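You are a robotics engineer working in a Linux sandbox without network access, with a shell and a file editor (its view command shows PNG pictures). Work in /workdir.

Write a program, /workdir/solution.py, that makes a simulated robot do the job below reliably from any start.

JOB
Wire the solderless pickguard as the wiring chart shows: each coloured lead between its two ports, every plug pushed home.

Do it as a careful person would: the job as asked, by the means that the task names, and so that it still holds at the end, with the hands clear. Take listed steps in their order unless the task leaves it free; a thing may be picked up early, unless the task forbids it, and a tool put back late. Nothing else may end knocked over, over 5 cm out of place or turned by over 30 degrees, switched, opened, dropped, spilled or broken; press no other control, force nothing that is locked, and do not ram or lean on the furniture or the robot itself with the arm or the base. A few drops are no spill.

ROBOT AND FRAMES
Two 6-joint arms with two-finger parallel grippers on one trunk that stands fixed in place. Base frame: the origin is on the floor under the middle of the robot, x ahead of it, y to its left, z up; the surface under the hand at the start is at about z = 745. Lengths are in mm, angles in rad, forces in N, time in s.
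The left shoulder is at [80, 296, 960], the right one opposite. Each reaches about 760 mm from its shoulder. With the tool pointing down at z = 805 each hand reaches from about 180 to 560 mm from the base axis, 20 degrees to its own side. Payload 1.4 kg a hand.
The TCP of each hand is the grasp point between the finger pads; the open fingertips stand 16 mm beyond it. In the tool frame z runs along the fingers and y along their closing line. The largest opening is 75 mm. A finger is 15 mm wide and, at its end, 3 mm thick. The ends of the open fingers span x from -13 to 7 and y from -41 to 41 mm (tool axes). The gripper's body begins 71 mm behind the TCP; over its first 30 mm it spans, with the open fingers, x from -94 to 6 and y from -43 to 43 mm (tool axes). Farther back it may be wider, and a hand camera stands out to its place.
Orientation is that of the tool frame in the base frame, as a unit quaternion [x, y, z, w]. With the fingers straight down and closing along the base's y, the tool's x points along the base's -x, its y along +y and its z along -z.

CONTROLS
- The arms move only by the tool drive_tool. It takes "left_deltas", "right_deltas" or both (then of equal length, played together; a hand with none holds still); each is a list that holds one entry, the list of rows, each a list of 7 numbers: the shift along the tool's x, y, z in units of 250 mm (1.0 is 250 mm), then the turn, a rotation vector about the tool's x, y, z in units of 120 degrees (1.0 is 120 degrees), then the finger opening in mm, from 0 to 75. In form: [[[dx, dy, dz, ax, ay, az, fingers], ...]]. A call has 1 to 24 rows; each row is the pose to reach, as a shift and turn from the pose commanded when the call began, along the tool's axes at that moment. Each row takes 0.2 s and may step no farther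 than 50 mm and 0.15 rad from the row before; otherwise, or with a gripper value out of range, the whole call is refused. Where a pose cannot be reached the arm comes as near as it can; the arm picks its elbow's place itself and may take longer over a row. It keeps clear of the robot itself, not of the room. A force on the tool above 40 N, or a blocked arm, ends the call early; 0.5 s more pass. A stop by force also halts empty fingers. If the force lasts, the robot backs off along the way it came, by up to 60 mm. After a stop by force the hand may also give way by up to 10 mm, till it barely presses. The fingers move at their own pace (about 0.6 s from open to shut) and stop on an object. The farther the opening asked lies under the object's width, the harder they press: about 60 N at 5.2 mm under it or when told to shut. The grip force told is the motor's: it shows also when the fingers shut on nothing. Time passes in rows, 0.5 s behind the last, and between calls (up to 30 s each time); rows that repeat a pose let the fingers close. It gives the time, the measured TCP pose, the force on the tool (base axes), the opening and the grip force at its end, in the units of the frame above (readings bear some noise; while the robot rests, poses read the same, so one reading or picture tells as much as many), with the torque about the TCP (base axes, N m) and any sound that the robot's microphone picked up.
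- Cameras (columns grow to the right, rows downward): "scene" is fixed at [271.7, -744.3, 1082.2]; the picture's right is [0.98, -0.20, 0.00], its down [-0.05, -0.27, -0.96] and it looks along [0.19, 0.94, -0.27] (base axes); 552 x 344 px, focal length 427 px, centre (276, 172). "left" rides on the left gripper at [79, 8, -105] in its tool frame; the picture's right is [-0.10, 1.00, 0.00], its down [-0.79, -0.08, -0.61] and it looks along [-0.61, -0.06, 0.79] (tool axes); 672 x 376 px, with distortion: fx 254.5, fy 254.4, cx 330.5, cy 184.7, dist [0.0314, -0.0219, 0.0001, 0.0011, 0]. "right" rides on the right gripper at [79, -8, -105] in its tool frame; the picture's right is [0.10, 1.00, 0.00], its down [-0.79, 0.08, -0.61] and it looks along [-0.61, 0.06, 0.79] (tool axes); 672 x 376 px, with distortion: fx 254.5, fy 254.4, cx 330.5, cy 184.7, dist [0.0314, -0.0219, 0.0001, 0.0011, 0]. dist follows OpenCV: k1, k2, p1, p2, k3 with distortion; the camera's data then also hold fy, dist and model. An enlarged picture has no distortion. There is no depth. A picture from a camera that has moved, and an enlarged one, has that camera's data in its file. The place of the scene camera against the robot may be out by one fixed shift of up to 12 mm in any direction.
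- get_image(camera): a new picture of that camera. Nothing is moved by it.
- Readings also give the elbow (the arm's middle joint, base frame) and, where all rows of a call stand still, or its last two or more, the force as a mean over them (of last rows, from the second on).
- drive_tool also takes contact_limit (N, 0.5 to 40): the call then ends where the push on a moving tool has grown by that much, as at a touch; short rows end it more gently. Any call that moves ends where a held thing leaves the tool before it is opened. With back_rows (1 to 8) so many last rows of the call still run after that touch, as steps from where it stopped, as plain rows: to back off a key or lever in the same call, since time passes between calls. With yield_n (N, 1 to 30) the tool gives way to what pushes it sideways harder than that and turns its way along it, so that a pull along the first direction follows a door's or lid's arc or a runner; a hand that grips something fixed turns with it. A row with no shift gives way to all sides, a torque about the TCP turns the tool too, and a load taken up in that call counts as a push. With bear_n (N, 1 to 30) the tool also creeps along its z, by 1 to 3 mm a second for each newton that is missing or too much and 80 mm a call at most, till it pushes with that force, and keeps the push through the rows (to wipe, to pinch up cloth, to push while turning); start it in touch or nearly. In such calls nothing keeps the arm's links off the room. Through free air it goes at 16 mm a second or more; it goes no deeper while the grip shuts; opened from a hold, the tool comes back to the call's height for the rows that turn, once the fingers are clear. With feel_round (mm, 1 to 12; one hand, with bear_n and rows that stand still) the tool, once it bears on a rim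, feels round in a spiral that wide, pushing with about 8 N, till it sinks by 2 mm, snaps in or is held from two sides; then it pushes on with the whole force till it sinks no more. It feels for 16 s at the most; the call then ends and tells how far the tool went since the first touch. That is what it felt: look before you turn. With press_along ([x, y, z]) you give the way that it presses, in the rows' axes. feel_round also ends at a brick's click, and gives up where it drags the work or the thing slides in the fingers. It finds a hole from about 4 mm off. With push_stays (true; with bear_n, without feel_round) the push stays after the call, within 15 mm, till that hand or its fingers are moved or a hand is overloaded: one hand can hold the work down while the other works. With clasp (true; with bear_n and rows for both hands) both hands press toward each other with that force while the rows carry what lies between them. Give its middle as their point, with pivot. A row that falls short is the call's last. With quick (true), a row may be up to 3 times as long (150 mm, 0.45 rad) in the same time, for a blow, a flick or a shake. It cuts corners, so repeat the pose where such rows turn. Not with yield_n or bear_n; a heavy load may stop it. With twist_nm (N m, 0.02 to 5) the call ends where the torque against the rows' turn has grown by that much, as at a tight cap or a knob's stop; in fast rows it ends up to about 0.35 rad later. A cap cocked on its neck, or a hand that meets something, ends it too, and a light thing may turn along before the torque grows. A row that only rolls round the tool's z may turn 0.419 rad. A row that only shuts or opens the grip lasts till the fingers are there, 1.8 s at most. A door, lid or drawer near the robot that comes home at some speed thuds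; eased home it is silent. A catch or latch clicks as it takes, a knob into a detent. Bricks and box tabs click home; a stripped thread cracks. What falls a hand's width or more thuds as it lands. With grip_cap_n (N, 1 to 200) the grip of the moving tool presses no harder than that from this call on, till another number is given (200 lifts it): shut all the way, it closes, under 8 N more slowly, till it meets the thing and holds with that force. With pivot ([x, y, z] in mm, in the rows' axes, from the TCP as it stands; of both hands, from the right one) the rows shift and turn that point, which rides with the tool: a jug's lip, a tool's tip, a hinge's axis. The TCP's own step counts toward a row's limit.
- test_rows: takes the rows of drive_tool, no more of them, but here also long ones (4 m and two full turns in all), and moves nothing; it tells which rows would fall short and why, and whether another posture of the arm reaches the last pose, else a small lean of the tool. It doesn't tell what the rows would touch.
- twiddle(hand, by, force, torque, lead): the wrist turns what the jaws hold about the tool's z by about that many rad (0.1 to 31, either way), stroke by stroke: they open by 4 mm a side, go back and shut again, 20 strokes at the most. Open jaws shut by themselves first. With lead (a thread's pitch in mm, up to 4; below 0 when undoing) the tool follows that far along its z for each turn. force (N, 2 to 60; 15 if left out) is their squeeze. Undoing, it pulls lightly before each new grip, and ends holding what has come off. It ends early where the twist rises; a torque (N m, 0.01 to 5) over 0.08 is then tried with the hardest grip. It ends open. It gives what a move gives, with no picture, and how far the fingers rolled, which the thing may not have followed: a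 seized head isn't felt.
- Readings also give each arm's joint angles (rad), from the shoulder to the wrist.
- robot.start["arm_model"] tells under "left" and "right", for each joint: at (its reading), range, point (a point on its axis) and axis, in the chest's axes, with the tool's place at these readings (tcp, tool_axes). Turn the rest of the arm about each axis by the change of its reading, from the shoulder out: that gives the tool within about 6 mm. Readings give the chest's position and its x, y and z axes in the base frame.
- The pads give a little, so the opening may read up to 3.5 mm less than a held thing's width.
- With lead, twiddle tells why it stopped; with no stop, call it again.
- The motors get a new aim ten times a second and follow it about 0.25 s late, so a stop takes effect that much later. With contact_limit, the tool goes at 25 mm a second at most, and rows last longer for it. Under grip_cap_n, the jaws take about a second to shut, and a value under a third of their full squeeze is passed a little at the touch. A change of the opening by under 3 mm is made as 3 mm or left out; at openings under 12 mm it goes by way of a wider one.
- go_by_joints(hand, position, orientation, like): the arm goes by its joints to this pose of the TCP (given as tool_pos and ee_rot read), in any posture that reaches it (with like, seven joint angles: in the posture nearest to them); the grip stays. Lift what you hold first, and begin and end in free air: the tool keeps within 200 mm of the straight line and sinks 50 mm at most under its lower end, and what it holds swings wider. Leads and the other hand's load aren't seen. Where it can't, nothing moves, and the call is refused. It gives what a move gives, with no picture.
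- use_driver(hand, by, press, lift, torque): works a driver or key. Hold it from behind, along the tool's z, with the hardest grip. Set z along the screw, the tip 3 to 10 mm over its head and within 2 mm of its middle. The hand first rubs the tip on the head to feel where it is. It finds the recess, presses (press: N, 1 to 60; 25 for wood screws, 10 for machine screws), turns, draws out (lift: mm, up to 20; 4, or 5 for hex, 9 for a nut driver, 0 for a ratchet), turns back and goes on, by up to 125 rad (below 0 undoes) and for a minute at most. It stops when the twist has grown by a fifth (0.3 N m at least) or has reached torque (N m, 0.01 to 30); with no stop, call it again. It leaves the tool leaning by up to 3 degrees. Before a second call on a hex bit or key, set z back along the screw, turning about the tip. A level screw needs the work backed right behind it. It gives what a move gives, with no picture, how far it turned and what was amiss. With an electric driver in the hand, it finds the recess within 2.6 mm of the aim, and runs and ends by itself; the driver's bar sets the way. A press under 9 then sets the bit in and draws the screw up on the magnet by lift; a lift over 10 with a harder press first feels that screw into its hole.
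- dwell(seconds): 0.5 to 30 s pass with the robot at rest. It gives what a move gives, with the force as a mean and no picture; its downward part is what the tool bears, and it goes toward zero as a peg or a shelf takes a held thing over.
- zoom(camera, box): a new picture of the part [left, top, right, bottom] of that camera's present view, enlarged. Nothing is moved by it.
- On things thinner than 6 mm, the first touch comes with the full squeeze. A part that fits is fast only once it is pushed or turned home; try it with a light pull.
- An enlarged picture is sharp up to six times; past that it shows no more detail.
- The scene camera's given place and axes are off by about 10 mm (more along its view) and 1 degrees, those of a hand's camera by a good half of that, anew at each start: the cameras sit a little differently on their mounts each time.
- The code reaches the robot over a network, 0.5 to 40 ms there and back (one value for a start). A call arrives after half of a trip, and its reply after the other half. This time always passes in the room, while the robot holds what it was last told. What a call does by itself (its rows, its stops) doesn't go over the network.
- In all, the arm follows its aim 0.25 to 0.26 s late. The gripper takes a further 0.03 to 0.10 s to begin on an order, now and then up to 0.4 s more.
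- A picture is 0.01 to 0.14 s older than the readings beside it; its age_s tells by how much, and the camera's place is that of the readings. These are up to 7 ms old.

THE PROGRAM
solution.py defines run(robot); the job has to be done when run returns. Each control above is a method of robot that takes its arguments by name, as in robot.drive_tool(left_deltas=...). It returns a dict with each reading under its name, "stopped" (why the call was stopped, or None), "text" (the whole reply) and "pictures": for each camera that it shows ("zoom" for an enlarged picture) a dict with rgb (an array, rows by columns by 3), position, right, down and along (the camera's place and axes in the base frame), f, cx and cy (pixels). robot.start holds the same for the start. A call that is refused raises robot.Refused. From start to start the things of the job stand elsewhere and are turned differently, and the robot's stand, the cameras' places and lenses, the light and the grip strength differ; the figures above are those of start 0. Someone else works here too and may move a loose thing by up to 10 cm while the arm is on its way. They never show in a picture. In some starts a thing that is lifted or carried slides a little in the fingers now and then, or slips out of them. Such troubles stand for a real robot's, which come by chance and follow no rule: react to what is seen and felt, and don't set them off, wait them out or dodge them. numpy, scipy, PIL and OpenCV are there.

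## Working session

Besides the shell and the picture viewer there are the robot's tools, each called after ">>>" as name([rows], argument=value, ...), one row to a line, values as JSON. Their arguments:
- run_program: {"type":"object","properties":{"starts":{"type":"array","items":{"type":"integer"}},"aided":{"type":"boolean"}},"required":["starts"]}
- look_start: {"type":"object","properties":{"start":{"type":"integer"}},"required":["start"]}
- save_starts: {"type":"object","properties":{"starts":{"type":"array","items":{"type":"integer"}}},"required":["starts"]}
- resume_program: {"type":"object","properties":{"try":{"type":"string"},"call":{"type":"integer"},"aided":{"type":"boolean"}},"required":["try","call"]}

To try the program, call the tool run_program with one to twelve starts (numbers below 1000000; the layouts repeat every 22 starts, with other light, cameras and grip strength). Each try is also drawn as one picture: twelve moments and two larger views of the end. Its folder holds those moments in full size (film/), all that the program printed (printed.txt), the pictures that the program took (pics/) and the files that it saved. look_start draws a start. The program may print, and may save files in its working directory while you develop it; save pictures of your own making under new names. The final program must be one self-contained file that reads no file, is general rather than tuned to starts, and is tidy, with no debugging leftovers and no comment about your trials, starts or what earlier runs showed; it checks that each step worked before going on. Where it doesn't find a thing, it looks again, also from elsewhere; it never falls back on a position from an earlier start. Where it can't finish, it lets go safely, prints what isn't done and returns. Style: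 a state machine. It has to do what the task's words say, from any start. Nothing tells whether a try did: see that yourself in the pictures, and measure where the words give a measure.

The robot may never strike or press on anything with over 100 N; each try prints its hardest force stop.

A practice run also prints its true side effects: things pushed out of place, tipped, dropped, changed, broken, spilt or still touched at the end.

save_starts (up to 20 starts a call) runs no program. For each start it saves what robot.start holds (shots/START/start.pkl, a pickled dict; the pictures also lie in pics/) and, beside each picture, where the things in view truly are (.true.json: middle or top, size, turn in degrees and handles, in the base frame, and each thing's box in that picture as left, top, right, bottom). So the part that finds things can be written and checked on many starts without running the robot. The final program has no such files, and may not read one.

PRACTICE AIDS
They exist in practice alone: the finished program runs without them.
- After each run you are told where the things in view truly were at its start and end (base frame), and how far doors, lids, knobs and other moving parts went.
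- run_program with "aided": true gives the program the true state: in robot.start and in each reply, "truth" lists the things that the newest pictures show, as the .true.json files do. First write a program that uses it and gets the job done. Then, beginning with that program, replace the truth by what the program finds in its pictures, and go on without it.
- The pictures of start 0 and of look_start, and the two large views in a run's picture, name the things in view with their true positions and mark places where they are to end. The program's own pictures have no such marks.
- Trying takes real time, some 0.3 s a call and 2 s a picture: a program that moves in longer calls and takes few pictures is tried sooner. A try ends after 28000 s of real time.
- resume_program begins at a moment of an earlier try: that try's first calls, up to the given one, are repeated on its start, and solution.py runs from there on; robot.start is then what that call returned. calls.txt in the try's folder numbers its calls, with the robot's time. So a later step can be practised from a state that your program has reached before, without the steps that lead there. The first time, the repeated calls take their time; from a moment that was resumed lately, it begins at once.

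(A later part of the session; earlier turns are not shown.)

```bash
cd /workdir; ls; wc -l dev/*.py; cat dev/geo.py dev/model.py
```

```text
dev
old
pics
runs
shots
solution.py
start0
tmp
  124 dev/bench.py
   18 dev/dbg.py
   76 dev/devlog.py
  130 dev/geo.py
  250 dev/hand.py
  207 dev/machine.py
  192 dev/model.py
  130 dev/pair.py
  106 dev/plan.py
  160 dev/plugs.py
  227 dev/skills.py
  161 dev/vision.py
   64 dev/xp.py
 1845 total
import heapq
import re
from collections import Counter
from enum import Enum
from functools import lru_cache
from itertools import product

import cv2
import numpy as np
from numpy.lib.stride_tricks import sliding_window_view
from scipy.optimize import linear_sum_assignment
from scipy.spatial.distance import cdist
from scipy.spatial.transform import Rotation as Rot

# ---------------------------------------------------------------------------
# Frames
# ---------------------------------------------------------------------------

DEGREE = np.pi / 180


def frame(R=None, p=(0, 0, 0)):
    T = np.eye(4)
    if R is not None:
        T[:3, :3] = R
    T[:3, 3] = p
    return T


def shift(x, y, z):
    return frame(p=(x, y, z))


def turn(axis, degrees):
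    return frame(Rot.from_euler(axis, degrees, degrees=True).as_matrix())


def about(point, T):
    """The same motion, about another point than the origin."""
    return shift(*point) @ T @ shift(*-point)


def inv(T):
    return frame(T[:3, :3].T, -T[:3, :3].T @ T[:3, 3])


def apply(T, points):
    return np.asarray(points, float) @ T[:3, :3].T + T[:3, 3]


def twist(x):
    """The frame of a shift x[:3] and a rotation vector x[3:]."""
    return frame(Rot.from_rotvec(x[3:]).as_matrix(), x[:3])


def untwist(T):
    return np.r_[T[:3, 3], Rot.from_matrix(T[:3, :3]).as_rotvec()]


def blend(A, B, s):
    return A @ twist(untwist(inv(A) @ B) * s)


def unit(v):
    return v / np.maximum(np.linalg.norm(v, axis=-1, keepdims=True), 1e-9)


def angle(A, B):
    return float(np.degrees(np.linalg.norm(untwist(inv(A) @ B)[3:])))


class Chain:
    """The six moving joints of one arm, in the base frame."""

    def __init__(self, model, reading):
        chest = frame(np.array(reading["chest axes"]).T, reading["chest position"])
        self.used = [i for i, (lo, hi) in enumerate(model["range"]) if hi > lo]
        self.at = np.array(model["at"])[self.used]
        self.low, self.high = np.array(model["range"])[self.used].T
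        self.points = apply(chest, np.array(model["point"])[self.used])
        self.axes = unit(np.array(model["axis"])[self.used] @ chest[:3, :3].T)
        tool = Rot.from_matrix(np.array(model["tool_axes"]).T).as_matrix()
        self.tool = chest @ frame(tool, model["tcp"])
        self.cross = [np.cross(np.eye(3), a) for a in self.axes]

    def links(self, q):
        """The tool's frame, and a point and the direction of each joint's axis."""
        T, points, axes = np.eye(4), [], []
        for point, axis, K, a in zip(self.points, self.axes, self.cross, q - self.at):
            points.append(apply(T, point))
            axes.append(T[:3, :3] @ axis)
            R = np.eye(3) + np.sin(a) * K + (1 - np.cos(a)) * K @ K
            T = T @ frame(R, point - R @ point)
        return T @ self.tool, np.array(points), np.array(axes)

    def forward(self, q):
        """The tool's frame, and its Jacobian in base axes."""
        T, points, axes = self.links(q)
        return T, np.vstack([np.cross(axes, T[:3, 3] - points).T, axes.T])

    def inverse(self, goal, q):
        """The joint angles, starting from q, that come nearest to a tool frame, and whether they reach it."""
        scale = np.array([1, 1, 1, 200, 200, 200])
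        for _ in range(25):
            T, J = self.forward(q)
            miss = np.r_[goal[:3, 3] - T[:3, 3], Rot.from_matrix(goal[:3, :3] @ T[:3, :3].T).as_rotvec()] * scale
            if np.linalg.norm(miss) < 0.005:
                return q, True
            J = J * scale[:, None]
            step = np.linalg.solve(J.T @ J + 4 * np.eye(6), J.T @ miss)
            q = np.clip(q + step * min(1, 0.4 / np.abs(step).max()), self.low, self.high)
        return q, False

    def room(self, goal, q):
        """How far the joints are from their ends, and the elbow from straight, in rad; negative if out of reach."""
        q, reached = self.inverse(goal, q)
        return min(*(q - self.low), *(self.high - q), q[2] - 0.45) if reached else -1.0

    def faults(self, q):
        """How the usual faults of a soft arm shift and turn the tool, in its own axes: one column each."""
        T, points, axes = self.links(q)
        masses = [(1.2, (points[1] + points[2]) / 2, 2), (1.2, (points[2] + points[3]) / 2, 3),
                  (0.5, points[3], 4), (1.0, apply(T, (-44, 0, -110)), 6)]
        torque = sum(kg * (np.cross(at - points, (0, 0, -0.00981)) * axes).sum(1) * (np.arange(6) < carriers)
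                     for kg, at, carriers in masses)
        to_tool = np.kron(np.eye(2), T[:3, :3].T)
        J = to_tool @ np.vstack([np.cross(axes, T[:3, 3] - points).T, axes.T]) * DEGREE
        stand = to_tool @ np.block([[np.eye(3), -np.cross(np.eye(3), T[:3, 3] - (420, 0, 780))], [np.zeros((3, 3)), np.eye(3)]])
        return np.hstack([J * 1.5, J * torque * (0, 0.15, 0.25, 0.7, 1, 1), J * (q - self.at) * 0.3,
                          stand * (12, 12, 12, DEGREE, DEGREE, 3 * DEGREE), np.diag([4, 4, 4, DEGREE, DEGREE, DEGREE])])
from geo import *

# ---------------------------------------------------------------------------
# The parts, in mm. The board's frame has its origin on the bench top, midway
# between the two racks, with x along the racked leads and z up.
# ---------------------------------------------------------------------------

PORTS = {
    "SELECTOR N": (-37, 99), "SELECTOR M": (-37, 71), "SELECTOR B": (-37, 43), "SELECTOR OUT": (-37, 15),
    "NECK": (20, 90), "MIDDLE": (20, 32), "BRIDGE": (20, -26),
    "VOLUME IN": (-20, -24), "VOLUME OUT": (-20, -52), "VOLUME TONE": (-53, -38),
    "TREBLE IN": (-57, -81), "TREBLE OUT": (-57, -109), "BASS": (-101, -123),
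    "JACK SIG": (22, -106), "JACK 9V": (22, -134), "BATTERY": (64, -120),
}
CHART = {
    "white": ("NECK", "SELECTOR N"), "yellow": ("MIDDLE", "SELECTOR M"), "red": ("BRIDGE", "SELECTOR B"),
    "blue": ("SELECTOR OUT", "VOLUME IN"), "green": ("VOLUME TONE", "TREBLE IN"), "orange": ("TREBLE OUT", "BASS"),
    "purple": ("VOLUME OUT", "JACK SIG"), "black": ("BATTERY", "JACK 9V"),
}
COLOURS = {
    "white": (0.93, 0.93, 0.97), "yellow": (0.99, 0.82, 0.19), "red": (0.69, 0.19, 0.17), "blue": (0.22, 0.36, 0.68),
    "green": (0.26, 0.47, 0.25), "orange": (0.93, 0.49, 0.17), "purple": (0.43, 0.26, 0.53),
    "black": (0.22, 0.18, 0.17), "wood": (0.74, 0.57, 0.41),
}
CIRCUIT_BOARDS = [(-68, -26, 2, 112), (-79, -11, -65, -11), (-86, -46, -121, -69), (-120, -90, -140, -106),
                  (-9, 33, -147, -93)]
RACK_ROWS, RACK_ENDS = (205, 243, 281, 319, -205, -243, -281, -319), (-80, 80)
PORT_TOP, DECK, RACK_TOP, BASE_TOP = 57.1, 46.65, 14.0, 10.0
RACK_HOLES = {f"rack {x:+d} {y:+d}": (x, y) for y in RACK_ROWS for x in RACK_ENDS}
HOLES = {**{name: np.array([*xy, PORT_TOP]) for name, xy in PORTS.items()},
         **{name: np.array([*xy, RACK_TOP]) for name, xy in RACK_HOLES.items()}}

# A plug's frame lies under its body, with x toward the cord and the nose down.
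NOSE, BODY, CORD = 7.0, 17.0, 147.5
BOOT, MIDDLE = np.array([7.5, 0.0, 12.0]), np.array([0.0, 0.0, 8.5])

DARK, LIGHT, ANY = (0.33, 0.33, 0.33), (-0.33, -0.33, -0.33), (0.0, 0.0, 0.0)
GREEN, WHITE, WOOD = (1.0, -0.4, 0.0), (-0.7, 0.3, -0.3), (-0.6, 0.0, 1.2)
UP = np.array([0.0, 0.0, 1.0])


class Edges:
    """Points along edges. One shows where the eye is before its face `front` and behind its face `back`.

    `out` points away from the part, `round` is the edge's radius, and `colour` weighs the change of
    red, green and blue on the way out.
    """

    FIELDS = ("point", "along", "out", "front", "back", "round", "colour")

    def __init__(self, *arrays):
        for name, array in zip(self.FIELDS, arrays):
            setattr(self, name, np.asarray(array, float))

    def __len__(self):
        return len(self.point)

    def __getitem__(self, which):
        return Edges(*(getattr(self, name)[which] for name in self.FIELDS))

    @classmethod
    def join(cls, parts):
        return cls(*(np.concatenate([getattr(part, name) for part in parts]) for name in cls.FIELDS))

    @classmethod
    def line(cls, a, b, out, colour, step, front=None, back=None, radius=0.0):
        a, b = np.array(a, float), np.array(b, float)
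        n = max(1, round(np.linalg.norm(b - a) / step))
        points = a + (np.arange(n)[:, None] + 0.5) / n * (b - a)
        same = (unit(b - a), out, np.zeros(3) if front is None else front, np.zeros(3) if back is None else back)
        return cls(points, *(np.tile(v, (n, 1)) for v in same), np.full(n, radius), np.tile(colour, (n, 1)))

    @classmethod
    def rim(cls, x0, x1, y0, y1, z, colour, step, margin, side=0):
        """A level rectangle: all of it (side 0), or where its walls are hidden (1) or seen (-1)."""
        parts = []
        for a, b, out in (((x0, y0 + margin), (x0, y1 - margin), (-1, 0, 0)), ((x1, y0 + margin), (x1, y1 - margin), (1, 0, 0)),
                          ((x0 + margin, y0), (x1 - margin, y0), (0, -1, 0)), ((x0 + margin, y1), (x1 - margin, y1), (0, 1, 0))):
            parts.append(cls.line((*a, z), (*b, z), out, colour, step, UP, side * np.array(out)))
        return cls.join(parts)

    @classmethod
    def box(cls, bounds, colour, step, radius=0.0, margin=0.7):
        """The outline of a box, from whichever side it is seen."""
        ends = np.reshape(bounds, (3, 2)) + [radius, -radius]
        parts = []
        for k in range(3):
            i, j = (k + 1) % 3, (k + 2) % 3
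            for si, sj in ((0, 0), (0, 1), (1, 0), (1, 1)):
                a, b = np.zeros(3), np.zeros(3)
                a[[i, j, k]] = ends[i, si], ends[j, sj], ends[k, 0] + margin
                b[[i, j, k]] = ends[i, si], ends[j, sj], ends[k, 1] - margin
                m, n = np.eye(3)[i] * (2 * si - 1), np.eye(3)[j] * (2 * sj - 1)
                if b[k] > a[k]:
                    parts += [cls.line(a, b, m + n, colour, step, f, g, radius) for f, g in ((m, n), (n, m))]
        return cls.join(parts)

    def moved(self, T):
        R = T[:3, :3].T
        return Edges(apply(T, self.point), self.along @ R, self.out @ R, self.front @ R, self.back @ R,
                     self.round, self.colour)

    def seen_from(self, eye):
        view = eye - self.point
        return self[((self.front * view).sum(1) >= 0) & ((self.back * view).sum(1) <= 0)]


def behind(points, eye, boxes, gap=1.5):
    """Which points have one of the boxes (rows of x0, x1, y0, y1, z0, z1) between them and the eye."""
    ray = eye - points + 1e-6
    start = (points + unit(ray) * gap)[:, None]
    t0, t1 = (boxes[:, 0::2] - start) / ray[:, None], (boxes[:, 1::2] - start) / ray[:, None]
    return (np.maximum(t0, t1).min(2) > np.maximum(np.minimum(t0, t1).max(2), 0)).any(1)


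def board_model():
    """The edges of the fixed parts, and the boxes that may hide them."""
    edges, boxes = [], []
    for x, y in PORTS.values():
        boxes.append((x - 7.35, x + 7.35, y - 8.35, y + 8.35, DECK - 0.6, PORT_TOP))
        edges.append(Edges.box(boxes[-1], WHITE, 2.2, 0.6))
        edges.append(Edges.rim(x - 2.7, x + 2.7, y - 4.03, y + 4.03, PORT_TOP + 0.2, DARK, 0.9, 0.7))
    for x, y in RACK_HOLES.values():
        edges.append(Edges.rim(x - 3.25, x + 3.25, y - 4.75, y + 4.75, RACK_TOP, DARK, 1.2, 1.0))
    for outline in CIRCUIT_BOARDS:
        boxes.append((*outline, DECK - 1.6, DECK))
        edges.append(Edges.box(boxes[-1], GREEN, 3.5, margin=1.5))
    for name in ("NECK", "MIDDLE", "BRIDGE"):
        y = PORTS[name][1]
        boxes.append((5, 79, y - 9, y + 9, DECK - 12, DECK))
        for s, x in ((-1, 10.8), (1, 73.2)):
            edges.append(Edges.line((11, y + 10 * s, DECK), (73, y + 10 * s, DECK), (0, s, 0), DARK, 4, UP, (0, s, 0)))
            for a in np.linspace(-1.3, 1.3, 8):
                out = np.array([s * np.cos(a), np.sin(a), 0])
                mid, half = (x, y, DECK) + 10 * out, np.cross(UP, out)
                edges.append(Edges.line(mid - half, mid + half, out, DARK, 4, UP, out))
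    boxes.append((52, 117, -137, -103, BASE_TOP, DECK))
    edges.append(Edges.box(boxes[-1], DARK, 4, 1.0))
    for outline, top in (((-130, 122, -160, 160), BASE_TOP), ((-100, 100, 188, 336), RACK_TOP),
                         ((-100, 100, -336, -188), RACK_TOP)):
        boxes.append((*outline, 0, top))
        edges += [Edges.rim(*outline, top, WOOD, 4, 3, 1), Edges.rim(*outline, top, LIGHT, 4, 3, -1)]
    boxes += [(-75, 92, -68, 118, 31, 34), (-5, 29, -137, -103, BASE_TOP, DECK - 2)]
    return Edges.join(edges), np.array(boxes, float)


def finger_edges(opening):
    """The outline of the fingertips as the hand's camera sees it, in the tool's frame."""
    parts = []
    for s in (-1, 1):
        y = s * opening / 2
        parts += [Edges.line((5, y, 16), (-4, y, 16), (0, -s, 0), DARK, 0.8),
                  Edges.line((-7, y + s * 0.1, 14), (-25, y + s * 0.1, -5), (0, -s, 0), DARK, 2),
                  Edges.line((6, y + s * 3.45, 13), (6, y + s * 7.1, -8), (0, s, 0), DARK, 1.2),
                  Edges.line((6.5, y + s * 0.7, 15.5), (6.5, y + s * 2.3, 15.5), (1, 0, 1), DARK, 0.25)]
    return Edges.join(parts)


def hand_hulls(opening):
    """Corner points of the two fingers and of the gripper's body, in the tool's frame."""
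    finger = np.array([(7, 0, 16), (7, 3.5, 16), (-6, 0, 16), (-6, 3.5, 16), (7, 0, -55), (7, 21, -55),
                       (-75, 0, -55), (-75, 21, -55)]) + (0, opening / 2, 0)
    body = [(x, y, z) for x in (-94, 7) for y in (-60, 60) for z in (-52, -100)]
    return [finger, finger * (1, -1, 1), np.array(body, float)]


def hand_points(opening):
    """Points all over a gripper and its camera, in the tool's frame."""
    fingers = [(x, side * (opening / 2 + y), 16 - back) for back in range(0, 71, 14) for side in (-1, 1)
               for x in np.linspace(7, -6 - back, 2 + back // 14) for y in (0, 3.5 + back / 4)]
    boxes = np.mgrid[-94:9:17, -51:52:17, -200:-55:18], np.mgrid[24:100:18, -34:35:17, -135:-80:18]
    return np.vstack([fingers, *(box.reshape(3, -1).T for box in boxes)])


PLUG_BODY = Edges.join([Edges.box((-5, 5, -6, 6, 0, BODY - 0.2), ANY, 0.45, 1.0, 0.2),
                        Edges.rim(-4.45, 4.45, -5.45, 5.45, BODY, ANY, 0.45, 0.6, -1)])
PLUG_NOSE = Edges.box((-2, 2, -3.5, 3.5, -NOSE, 0), ANY, 0.25, 0.4, 0.3)


def standing_plug(eye):
    """The edges that show of a plug whose nose is in a hole."""
    return PLUG_BODY.seen_from(eye)


def loose_plug(eye):
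    """The edges that show of a free plug with the first piece of its cord."""
    side = unit(np.cross((1, 0, 0), eye - BOOT))
    cord = [Edges.line(BOOT + (a, 0, 0), BOOT + (b, 0, 0), s * side, ANY, 0.5, radius=radius)
            for s in (-1, 1) for a, b, radius in ((-2, 0, 1.75), (2, 9, 1.1))]
    edges = Edges.join([PLUG_NOSE.seen_from(eye), *cord])
    hidden = behind(edges.point + unit(edges.out) * edges.round[:, None], eye, np.array([(-4.8, 4.8, -5.8, 5.8, 0, BODY)]), 0.1)
    return Edges.join([standing_plug(eye), edges[~hidden]])
```

```bash
cd /workdir; cat dev/vision.py dev/hand.py
```

```text
from model import *

# ---------------------------------------------------------------------------
# Pictures, and fitting known edges to them
# ---------------------------------------------------------------------------


class Shot:
    """One picture, free of distortion. `read` is the camera's frame by the robot's readings."""

    def __init__(self, picture):
        self.rgb = np.ascontiguousarray(picture["rgb"])
        self.f = float(picture["f"])
        self.centre = np.array([picture["cx"], picture["cy"]]) - 0.5
        if picture.get("dist") is not None:
            K = np.array([[self.f, 0, self.centre[0]], [0, self.f, self.centre[1]], [0, 0, 1]])
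            self.rgb = cv2.undistort(self.rgb, K, np.array(picture["dist"], float))
        axes = np.array([picture["right"], picture["down"], picture["along"]]).T
        self.read = frame(Rot.from_matrix(axes).as_matrix(), picture["position"])
        self.height, self.width = self.rgb.shape[:2]
        self.smooth = cv2.GaussianBlur(self.rgb.astype(np.float32), (0, 0), 0.7)
        self.covered = np.zeros((self.height, self.width), np.uint8)
        self.known_slopes = {}

    def slopes(self, step):
        """The change of colour along the columns and the rows, over about so many pixels."""
        if step not in self.known_slopes:
            image = cv2.GaussianBlur(self.smooth, (0, 0), 0.7 * step)
            self.known_slopes[step] = [cv2.Sobel(image, -1, *d) * float(0.5 + 0.5 * step) for d in ((1, 0), (0, 1))]
        return self.known_slopes[step]

    def project(self, points):
        """Pixels of points given in the camera's frame."""
        return points[..., :2] / np.maximum(points[..., 2:], 1.0) * self.f + self.centre

    def rays(self, pixels):
        flat = (np.asarray(pixels, float) - self.centre) / self.f
        return np.concatenate([flat, np.ones_like(flat[..., :1])], -1)

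    def inside(self, pixels, border=3):
        return ((pixels >= border) & (pixels < (self.width - 1 - border, self.height - 1 - border))).all(-1)

    def silhouette(self, hulls, grow=0.0):
        """The mask of convex bodies, each given by its corners in the camera's frame."""
        mask = np.zeros_like(self.covered)
        for hull in hulls:
            corners = cv2.convexHull(np.round(self.project(hull) * 8).clip(-2e5, 2e5).astype(np.int32))
            cv2.fillConvexPoly(mask, corners, 1, shift=3)
            if grow >= 1:
                cv2.polylines(mask, [corners], True, 1, int(2 * grow), shift=3)
        return mask

    def sample(self, image, pixels):
        pixels = np.asarray(pixels, np.float32)
        return cv2.remap(image, pixels[..., 0], pixels[..., 1], cv2.INTER_LINEAR, borderMode=cv2.BORDER_REPLICATE)


class Trace:
    """Edges as they should lie in a picture whose camera has the given frame among them."""

    def __init__(self, shot, edges, camera):
        edges = edges.moved(inv(camera))
        pixels = shot.project(edges.point)
        keep = (edges.point[:, 2] > 20) & shot.inside(pixels)
        at = np.round(pixels[keep]).astype(int)
        keep[keep] = shot.covered[at[:, 1], at[:, 0]] == 0
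        self.shot, self.edges, pixels = shot, edges[keep], pixels[keep]
        point = self.edges.point
        along = unit(shot.project(point + 0.1 * self.edges.along) - pixels)
        normal = along[:, ::-1] * (1, -1)
        outward = ((shot.project(point + 0.1 * self.edges.out) - pixels) * normal).sum(1, keepdims=True)
        self.normal = normal * np.where(outward < 0, -1, 1)
        scale = shot.f / point[:, 2:]
        self.pixels = pixels + self.normal * self.edges.round[:, None] * scale
        pull = np.c_[self.normal, -(self.normal * point[:, :2]).sum(1) / point[:, 2]] * scale
        self.slope = np.c_[-pull, np.cross(pull, point)]

    def __len__(self):
        return len(self.pixels)

    def search(self, reach):
        """How far out the picture's edge lies at each point, in pixels, and how clear it is (0 to 1)."""
        steps = np.arange(-reach - 1, reach + 1.01, 0.5)
        across = self.pixels[:, None] + self.normal[:, None] * steps[:, None]
        side = self.normal[:, None, ::-1] * (1, -1)
        profile = sum(self.shot.sample(self.shot.smooth, across + k * side) for k in (-1, 0, 1)) / 3
        change = profile[:, 2:] - profile[:, :-2]
        colour = self.edges.colour[:, None]
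        score = np.where(colour.any(2), (change * colour).sum(2), np.linalg.norm(change, axis=2) / 1.7)
        steps, rows = steps[1:-1], np.arange(len(self))
        best = (score * np.exp(-0.5 * (steps / reach) ** 2))[:, 1:-1].argmax(1) + 1
        for _ in range(2):
            best = np.clip(best + (score[rows, best + 1] > score[rows, best]) * 1
                           - (score[rows, best - 1] > score[rows, best]), 1, len(steps) - 2)
        a, b, c = (score[rows, best + k] for k in (-1, 0, 1))
        peak = (b >= a) & (b >= c)
        offset = steps[best] + peak * 0.25 * (a - c) / np.minimum(a - 2 * b + c, -1e-6)
        return offset, peak * np.clip((b - 2.5) / 10, 0, 1)

    def match(self, reach, step):
        """How well the edges can be laid on the picture's by a shift of up to `reach` pixels, and that shift."""
        gx, gy = self.shot.slopes(step)
        some = slice(None, None, len(self) // 400 + 1)
        shifts = np.mgrid[-reach:reach + 0.1:step, -reach:reach + 0.1:step].reshape(2, -1).T
        at = self.pixels[some] + shifts[:, None]
        normal, colour = self.normal[some].astype(np.float32), self.edges.colour[some].astype(np.float32)
        change = self.shot.sample(gx, at) * normal[:, :1] + self.shot.sample(gy, at) * normal[:, 1:]
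        score = np.where(colour.any(1), (change * colour).sum(2), np.linalg.norm(change, axis=2) / 1.7)
        score = np.tanh(score / 60).mean(1)
        return score.max(), shifts[score.argmax()]

    def best_shift(self, reach):
        return self.match(reach, max(1.0, reach / 14))[1]


def doubt(pivot, mm, degrees):
    """The information of a camera frame that is known to `mm` at the frame `pivot` and to `degrees` about it."""
    back = inv(pivot)
    R, p = back[:3, :3], back[:3, 3]
    A = np.block([[R, np.cross(np.eye(3), p) @ R], [np.zeros((3, 3)), R]])
    sigma = np.r_[np.broadcast_to(mm, 3), np.radians(np.broadcast_to(degrees, 3))]
    return A.T @ (A / sigma[:, None] ** 2)


class Fit:
    """The camera frame that lays edges(eye) on the pictures, near a prior frame with the given information."""

    def __init__(self, shots, edges, prior, information, reaches, start=None):
        self.camera = prior if start is None else start
        self.good, self.count, self.information = 0.0, 0, information
        for reach in reaches:
            visible = edges(self.camera[:3, 3])
            traces = [t for t in (Trace(shot, visible, self.camera) for shot in shots) if len(t)]
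            if not traces:
                break
            offset, clear = np.hstack([trace.search(reach) for trace in traces])
            slope = np.vstack([trace.slope for trace in traces])
            pull = information @ untwist(inv(self.camera) @ prior)
            step = np.zeros(6)
            for width in (1.0, 0.7, 0.5, 0.4, 0.33, 0.33):
                miss = offset - slope @ step
                weight = clear / (1 + (miss / (width * reach)) ** 2) ** 2
                self.information = (slope.T * weight) @ slope + information
                step = np.linalg.solve(self.information, (slope.T * weight) @ offset + pull)
            self.camera = self.camera @ twist(step)
            self.good, self.count = float(((clear > 0.1) & (np.abs(miss) < 0.9)).sum()), len(miss)
            self.traces, self.miss, self.clear = traces, miss, clear

    @property
    def share(self):
        return self.good / max(self.count, 1)

    def spread(self, point):
        """How unsure the place of a point (given in the camera's frame) is, in mm."""
        A = np.c_[np.eye(3), -np.cross(np.eye(3), point)]
        return float(np.sqrt(np.trace(A @ np.linalg.solve(self.information, A.T))))


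def slid(camera, shot, pixels, depth):
    """The camera frame, moved so that things at that depth shift by so many pixels."""
    return camera @ shift(*(-np.asarray(pixels) * depth / shot.f), 0)
from vision import *

# ---------------------------------------------------------------------------
# One arm with its gripper and camera
# ---------------------------------------------------------------------------


class Trouble(Exception):
    """A step did not work."""


class OutOfReach(Trouble):
    """An arm fell short of a row; `row` tells of which."""

    def __init__(self, name, row):
        super().__init__(f"the {name} hand cannot reach where it is to go")
        self.row = row


def pointing(place, lean=0.0, yaw=0.0):
    """The tool frame with the fingers down, leaning away from the robot by `lean` degrees."""
    return shift(*place) @ turn("z", yaw) @ turn("y", 180 - lean)


def play(moves):
    """Play a row for each aim in `moves`, a list of aims for each hand."""
    lead = next(iter(moves))
    for first in range(0, len(moves[lead]), 24):
        parts = {hand: aims[first:first + 24] for hand, aims in moves.items()}
        reply = lead.robot.drive_tool(**{f"{hand.name}_deltas": [[hand.row(aim) for aim in part]] for hand, part in parts.items()})
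        short = re.search(r"(left|right) hand out of reach\D*(\d+)", reply["text"])
        for hand in lead.bench.hands:
            hand.take(reply)
        lead.bench.sounds += " ".join(re.findall(r"heard:.*", reply["text"]))
        for hand, part in parts.items():
            hand.aim = hand.read @ twist(hand.lag) if reply["stopped"] or short else part[-1]
        lead.bench.note('drive', lead, reply=reply)  # DEV
        if reply["stopped"]:
            raise Trouble(reply["stopped"])
        if short:
            raise OutOfReach(short[1], first + int(short[2]) - 1)


def rows_through(moves, pace):
    """Fill in rows between the aims, as many for each hand."""
    rows = {hand: [] for hand in moves}
    for aims in zip(*moves.values()):
        starts = [rows[hand][-1] if rows[hand] else hand.aim for hand in moves]
        steps = np.array([untwist(inv(start) @ aim) for start, aim in zip(starts, aims)])
        n = int((np.linalg.norm(steps.reshape(-1, 2, 3), axis=2) / (pace, 0.11)).max()) + 1
        for hand, start, aim in zip(moves, starts, aims):
            rows[hand] += [blend(start, aim, (k + 1) / n) for k in range(n)]
    return rows


def go_together(moves, pace=25.0):
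    """Take one hand or both through free air along poses. A piece of the way that is out of reach is cut."""
    rows = rows_through({hand: [hand.aim_for(pose) for pose in poses] for hand, poses in moves.items()}, pace)
    for cut in (2, 3, 4, 6, None):
        try:
            play(rows)
            break
        except OutOfReach as trouble:
            if all(np.linalg.norm((hand.aim - aims[-1])[:3, 3]) < 12 for hand, aims in rows.items()):
                break
            if cut is None:
                raise
            rows = rows_through({hand: aims[trouble.row + cut:] or aims[-1:] for hand, aims in rows.items()}, pace)
    for hand in moves:
        hand.note_lag(0.4)
        hand.creeps = 0


class Hand:
    """Frames are in the board's frame, except `read` and `aim`, which are the robot's own figures."""

    MAX_LAG = np.array([10, 10, 10, 0.05, 0.05, 0.05])
    NOISE = np.array([0.8, 0.8, 0.8, 0.0044, 0.0044, 0.0044])
    PLAY = np.array([0.01, 0.004, 0.004, 0.008, 0.018, 0.018])

    def __init__(self, robot, name, bench):
        self.robot, self.name, self.bench = robot, name, bench
        self.side = 1 if name == "left" else -1
        self.chain = Chain(robot.start["arm_model"][name], robot.start)
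        self.take(robot.start)
        self.aim, self.opening, self.lag, self.creeps = self.read.copy(), 75.0, np.zeros(6), 0
        self.given_mount = self.mount = inv(self.read) @ Shot(robot.start["pictures"][name]).read
        self.mount_share = 0.3
        self.fixes, self.fault_sizes, self.latest = [], np.zeros(30), (np.zeros(3), np.zeros(6))
        self.plug, self.hold, self.square = None, None, False
        self.wide, self.close, self.white = None, None, None

    @property
    def other(self):
        return next(hand for hand in self.bench.hands if hand is not self)

    def take(self, reply):
        get = lambda key: reply[f"{self.name}_{key}"]
        self.read = frame(Rot.from_quat(get("ee_rot")).as_matrix(), get("tool_pos"))
        self.width, self.force = get("gripper_width"), np.array(get("wrist_force"))
        self.joints = np.array(get("joint angles"))[self.chain.used]

    # The readings are some millimetres and degrees out. Each fix by the camera tells by how much.
    # The arm's faults are estimated from all fixes, and what they leave unexplained holds near the last one.

    def error(self, read, q):
        at, rest = self.latest
        return twist(self.chain.faults(q) @ self.fault_sizes + rest * np.exp(-np.sum((read[:3, 3] - at) ** 2) / 70 ** 2))

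    def learn(self, pose, keep=True):
        at, faults = self.read[:3, 3].copy(), self.chain.faults(self.joints)
        error = untwist(inv(self.bench.base @ self.read) @ pose)
        if keep:
            self.fixes = [fix for fix in self.fixes if np.linalg.norm(fix[0] - at) > 12]
            self.fixes.append((at, faults / self.NOISE[:, None], error / self.NOISE))
            A, b = np.vstack([fix[1] for fix in self.fixes]), np.hstack([fix[2] for fix in self.fixes])
            weight = np.ones(len(b))
            for _ in range(3):
                self.fault_sizes = np.linalg.solve((A.T * weight) @ A + np.eye(A.shape[1]), (A.T * weight) @ b)
                weight = 1 / (1 + ((A @ self.fault_sizes - b) / 3) ** 2)
        self.latest = at, error - faults @ self.fault_sizes

    @property
    def pose(self):
        return self.bench.base @ self.read @ self.error(self.read, self.joints)

    def reading_for(self, pose):
        plain, q = inv(self.bench.base) @ pose, self.joints
        read = plain @ inv(self.error(self.read, q))
        for _ in range(2):
            q = self.chain.inverse(read, q)[0]
            read = plain @ inv(self.error(read, q))
        return read

    def room(self, pose):
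        return self.chain.room(self.reading_for(pose), self.joints)

    # Moving. The soft joints come to rest short of their aim, by `lag`.

    def aim_for(self, pose):
        return self.reading_for(pose) @ twist(self.lag)

    def note_lag(self, gain):
        self.lag += gain * np.clip(untwist(inv(self.read) @ self.aim) - self.lag, -self.MAX_LAG, self.MAX_LAG)

    def row(self, aim):
        step = untwist(inv(self.aim) @ aim) / ([250] * 3 + [2 * np.pi / 3] * 3)
        return [*map(float, step), self.opening]

    def go(self, poses, opening=None, pace=25.0):
        self.opening = self.opening if opening is None else float(opening)
        go_together({self: poses}, pace)

    def go_base(self, poses, opening=None, pace=40.0):
        self.go([self.bench.base @ pose for pose in poses], opening, pace)

    def grip(self, opening):
        self.opening = float(opening)
        play({self: [self.aim] * 3})

    def upward(self, mm):
        """The shift that takes an aim up by so much."""
        return shift(*(self.read[:3, :3] @ self.pose[2, :3] * mm))

    def rise(self, mm, pace=2.0):
        play(rows_through({self: [self.upward(mm) @ self.aim]}, pace))

    def creep(self, pose, beyond=0.0):
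        """Come down to a pose close by, and `beyond` it, with the play of each joint always taken up the same way."""
        aim = self.aim_for(pose)
        q = self.chain.inverse(aim, self.joints)[0]
        J = self.chain.forward(q)[1]
        lift = np.linalg.lstsq(J, (0, 0, 6, 0, 0, 0), rcond=None)[0].clip(-0.05, 0.05)
        back = lift + self.PLAY * (1, *np.sign(lift[1:4]), -np.sign(J[:3, 0] @ J[:3, 4]), 1)
        near = [aim @ inv(self.chain.forward(q)[0]) @ self.chain.forward(q + k * back)[0] for k in (1, 0.7, 0.45, 0.25, 0.1, 0)]
        down = [self.upward(-mm) @ aim for mm in np.linspace(0, beyond, int(np.ceil(beyond / 1.5)) + 1)[1:]]
        play({self: rows_through({self: near[:1]}, 8)[self] + near + down})
        if not beyond:
            self.creeps += 1
            self.note_lag(1 / min(self.creeps, 5))

    # Looking

    def shot(self, point=None, zoom=1.0):
        """A picture, enlarged about a point given in the tool's frame."""
        box = np.array([0, 0, 672, 376])
        if point is not None:
            seen, half = apply(inv(self.mount), point), np.array([336, 189]) / zoom
            middle = np.clip(seen[:2] / seen[2] * 254.5 + (330.5, 184.7), half, box[2:] - half)
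            box = np.r_[middle - half, middle + half]
        picture = self.robot.zoom(camera=self.name, box=[int(v) for v in box])["pictures"]["zoom"]
        shot = Shot(picture)
        shot.picture = picture  # DEV
        return self.mask(shot)

    def mask(self, shot, margin=1.2):
        """Mark where the grippers hide the view; the margin is in mm at the fingertips."""
        hulls = [apply(inv(self.mount), hull) for hull in hand_hulls(self.width)]
        beside = inv(self.pose @ self.mount) @ self.other.pose
        if np.linalg.norm(beside[:3, 3]) < 260:
            hulls += [hull for hull in (apply(beside, h) for h in hand_hulls(self.other.width)) if hull[:, 2].min() > 10]
        shot.covered = shot.silhouette(hulls, margin * shot.f / 145)
        return shot

    def calibrate(self):
        """Find the camera's place on the gripper from the look of the fingertips. Tells whether they showed well."""
        shot, edges, fits = self.shot((0, 0, 8), 2.2), finger_edges(self.width), []
        shot.covered[:] = 0
        for depth in range(-18, 19, 6):
            start = self.given_mount @ shift(0, 0, depth)
            start = slid(start, shot, Trace(shot, edges, start).best_shift(shot.f * 0.1), 140 - depth)
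            fits.append(Fit([shot], lambda eye: edges, self.given_mount, doubt(np.eye(4), 10, 0.7), (6, 4, 3, 2, 2), start))
        best = max(fits, key=lambda fit: fit.good)
        self.bench.note('calibrate', self, fit=best)  # DEV
        if best.share > self.mount_share:
            self.mount, self.mount_share = best.camera, best.share
        return best.share > 0.75

    def fit_board(self, prior, information, reach, step, variants):
        """The best fit of the board to the wide picture, searched within `reach` pixels of each variant of the prior."""
        starts = []
        for camera in (prior @ variant for variant in variants):
            trace = Trace(self.wide, self.bench.edges(camera[:3, 3]), camera)
            if len(trace) < 60:
                raise Trouble(f"the {self.name} camera does not face the board")
            score, pixels = trace.match(reach, step)
            starts.append((score, slid(camera, self.wide, pixels, np.median(trace.edges.point[:, 2]))))
        fits = [Fit([self.wide], self.bench.edges, prior, information, (7, 5, 4, 3, 2, 2), start)
                for _, start in sorted(starts, key=lambda item: -item[0])[:4]]
        return max(fits, key=lambda fit: fit.share)

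    def fix(self, close=None, keep=True):
        """Find the tool's pose from a picture of the board; with `close`, also from an enlarged one about that point."""
        self.wide, prior = self.shot(), self.pose @ self.mount
        fit = self.fit_board(prior, doubt(inv(self.mount), 4, 1.5), 8, 1, [np.eye(4)])
        if fit.share < 0.62:
            variants = [shift(0, 0, depth) @ turn("z", roll) for depth in (-15, 0, 15) for roll in (-4, 0, 4)]
            fit = max(fit, self.fit_board(prior, doubt(inv(self.mount), 15, 4), 45, 3, variants), key=lambda fit: fit.share)
        if fit.share < 0.48:
            self.bench.note('lost', self, fit=fit)  # DEV
            raise Trouble(f"the {self.name} camera does not recognise the board")
        if close is not None:
            fit = self.look_closely(close, fit.camera)
        self.bench.note('fix', self, fit=fit, prior=prior, close=close)  # DEV
        self.learn(fit.camera @ inv(self.mount), keep)

    def look_closely(self, point, camera):
        """Enlarge the view about a point, and fit the board to that and to the wide picture."""
        self.close = self.shot(point, 5.5)
        return Fit([self.wide, self.close], self.bench.edges, camera, doubt(inv(self.mount), 4, 1.5), (4, 3, 2, 2))
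```

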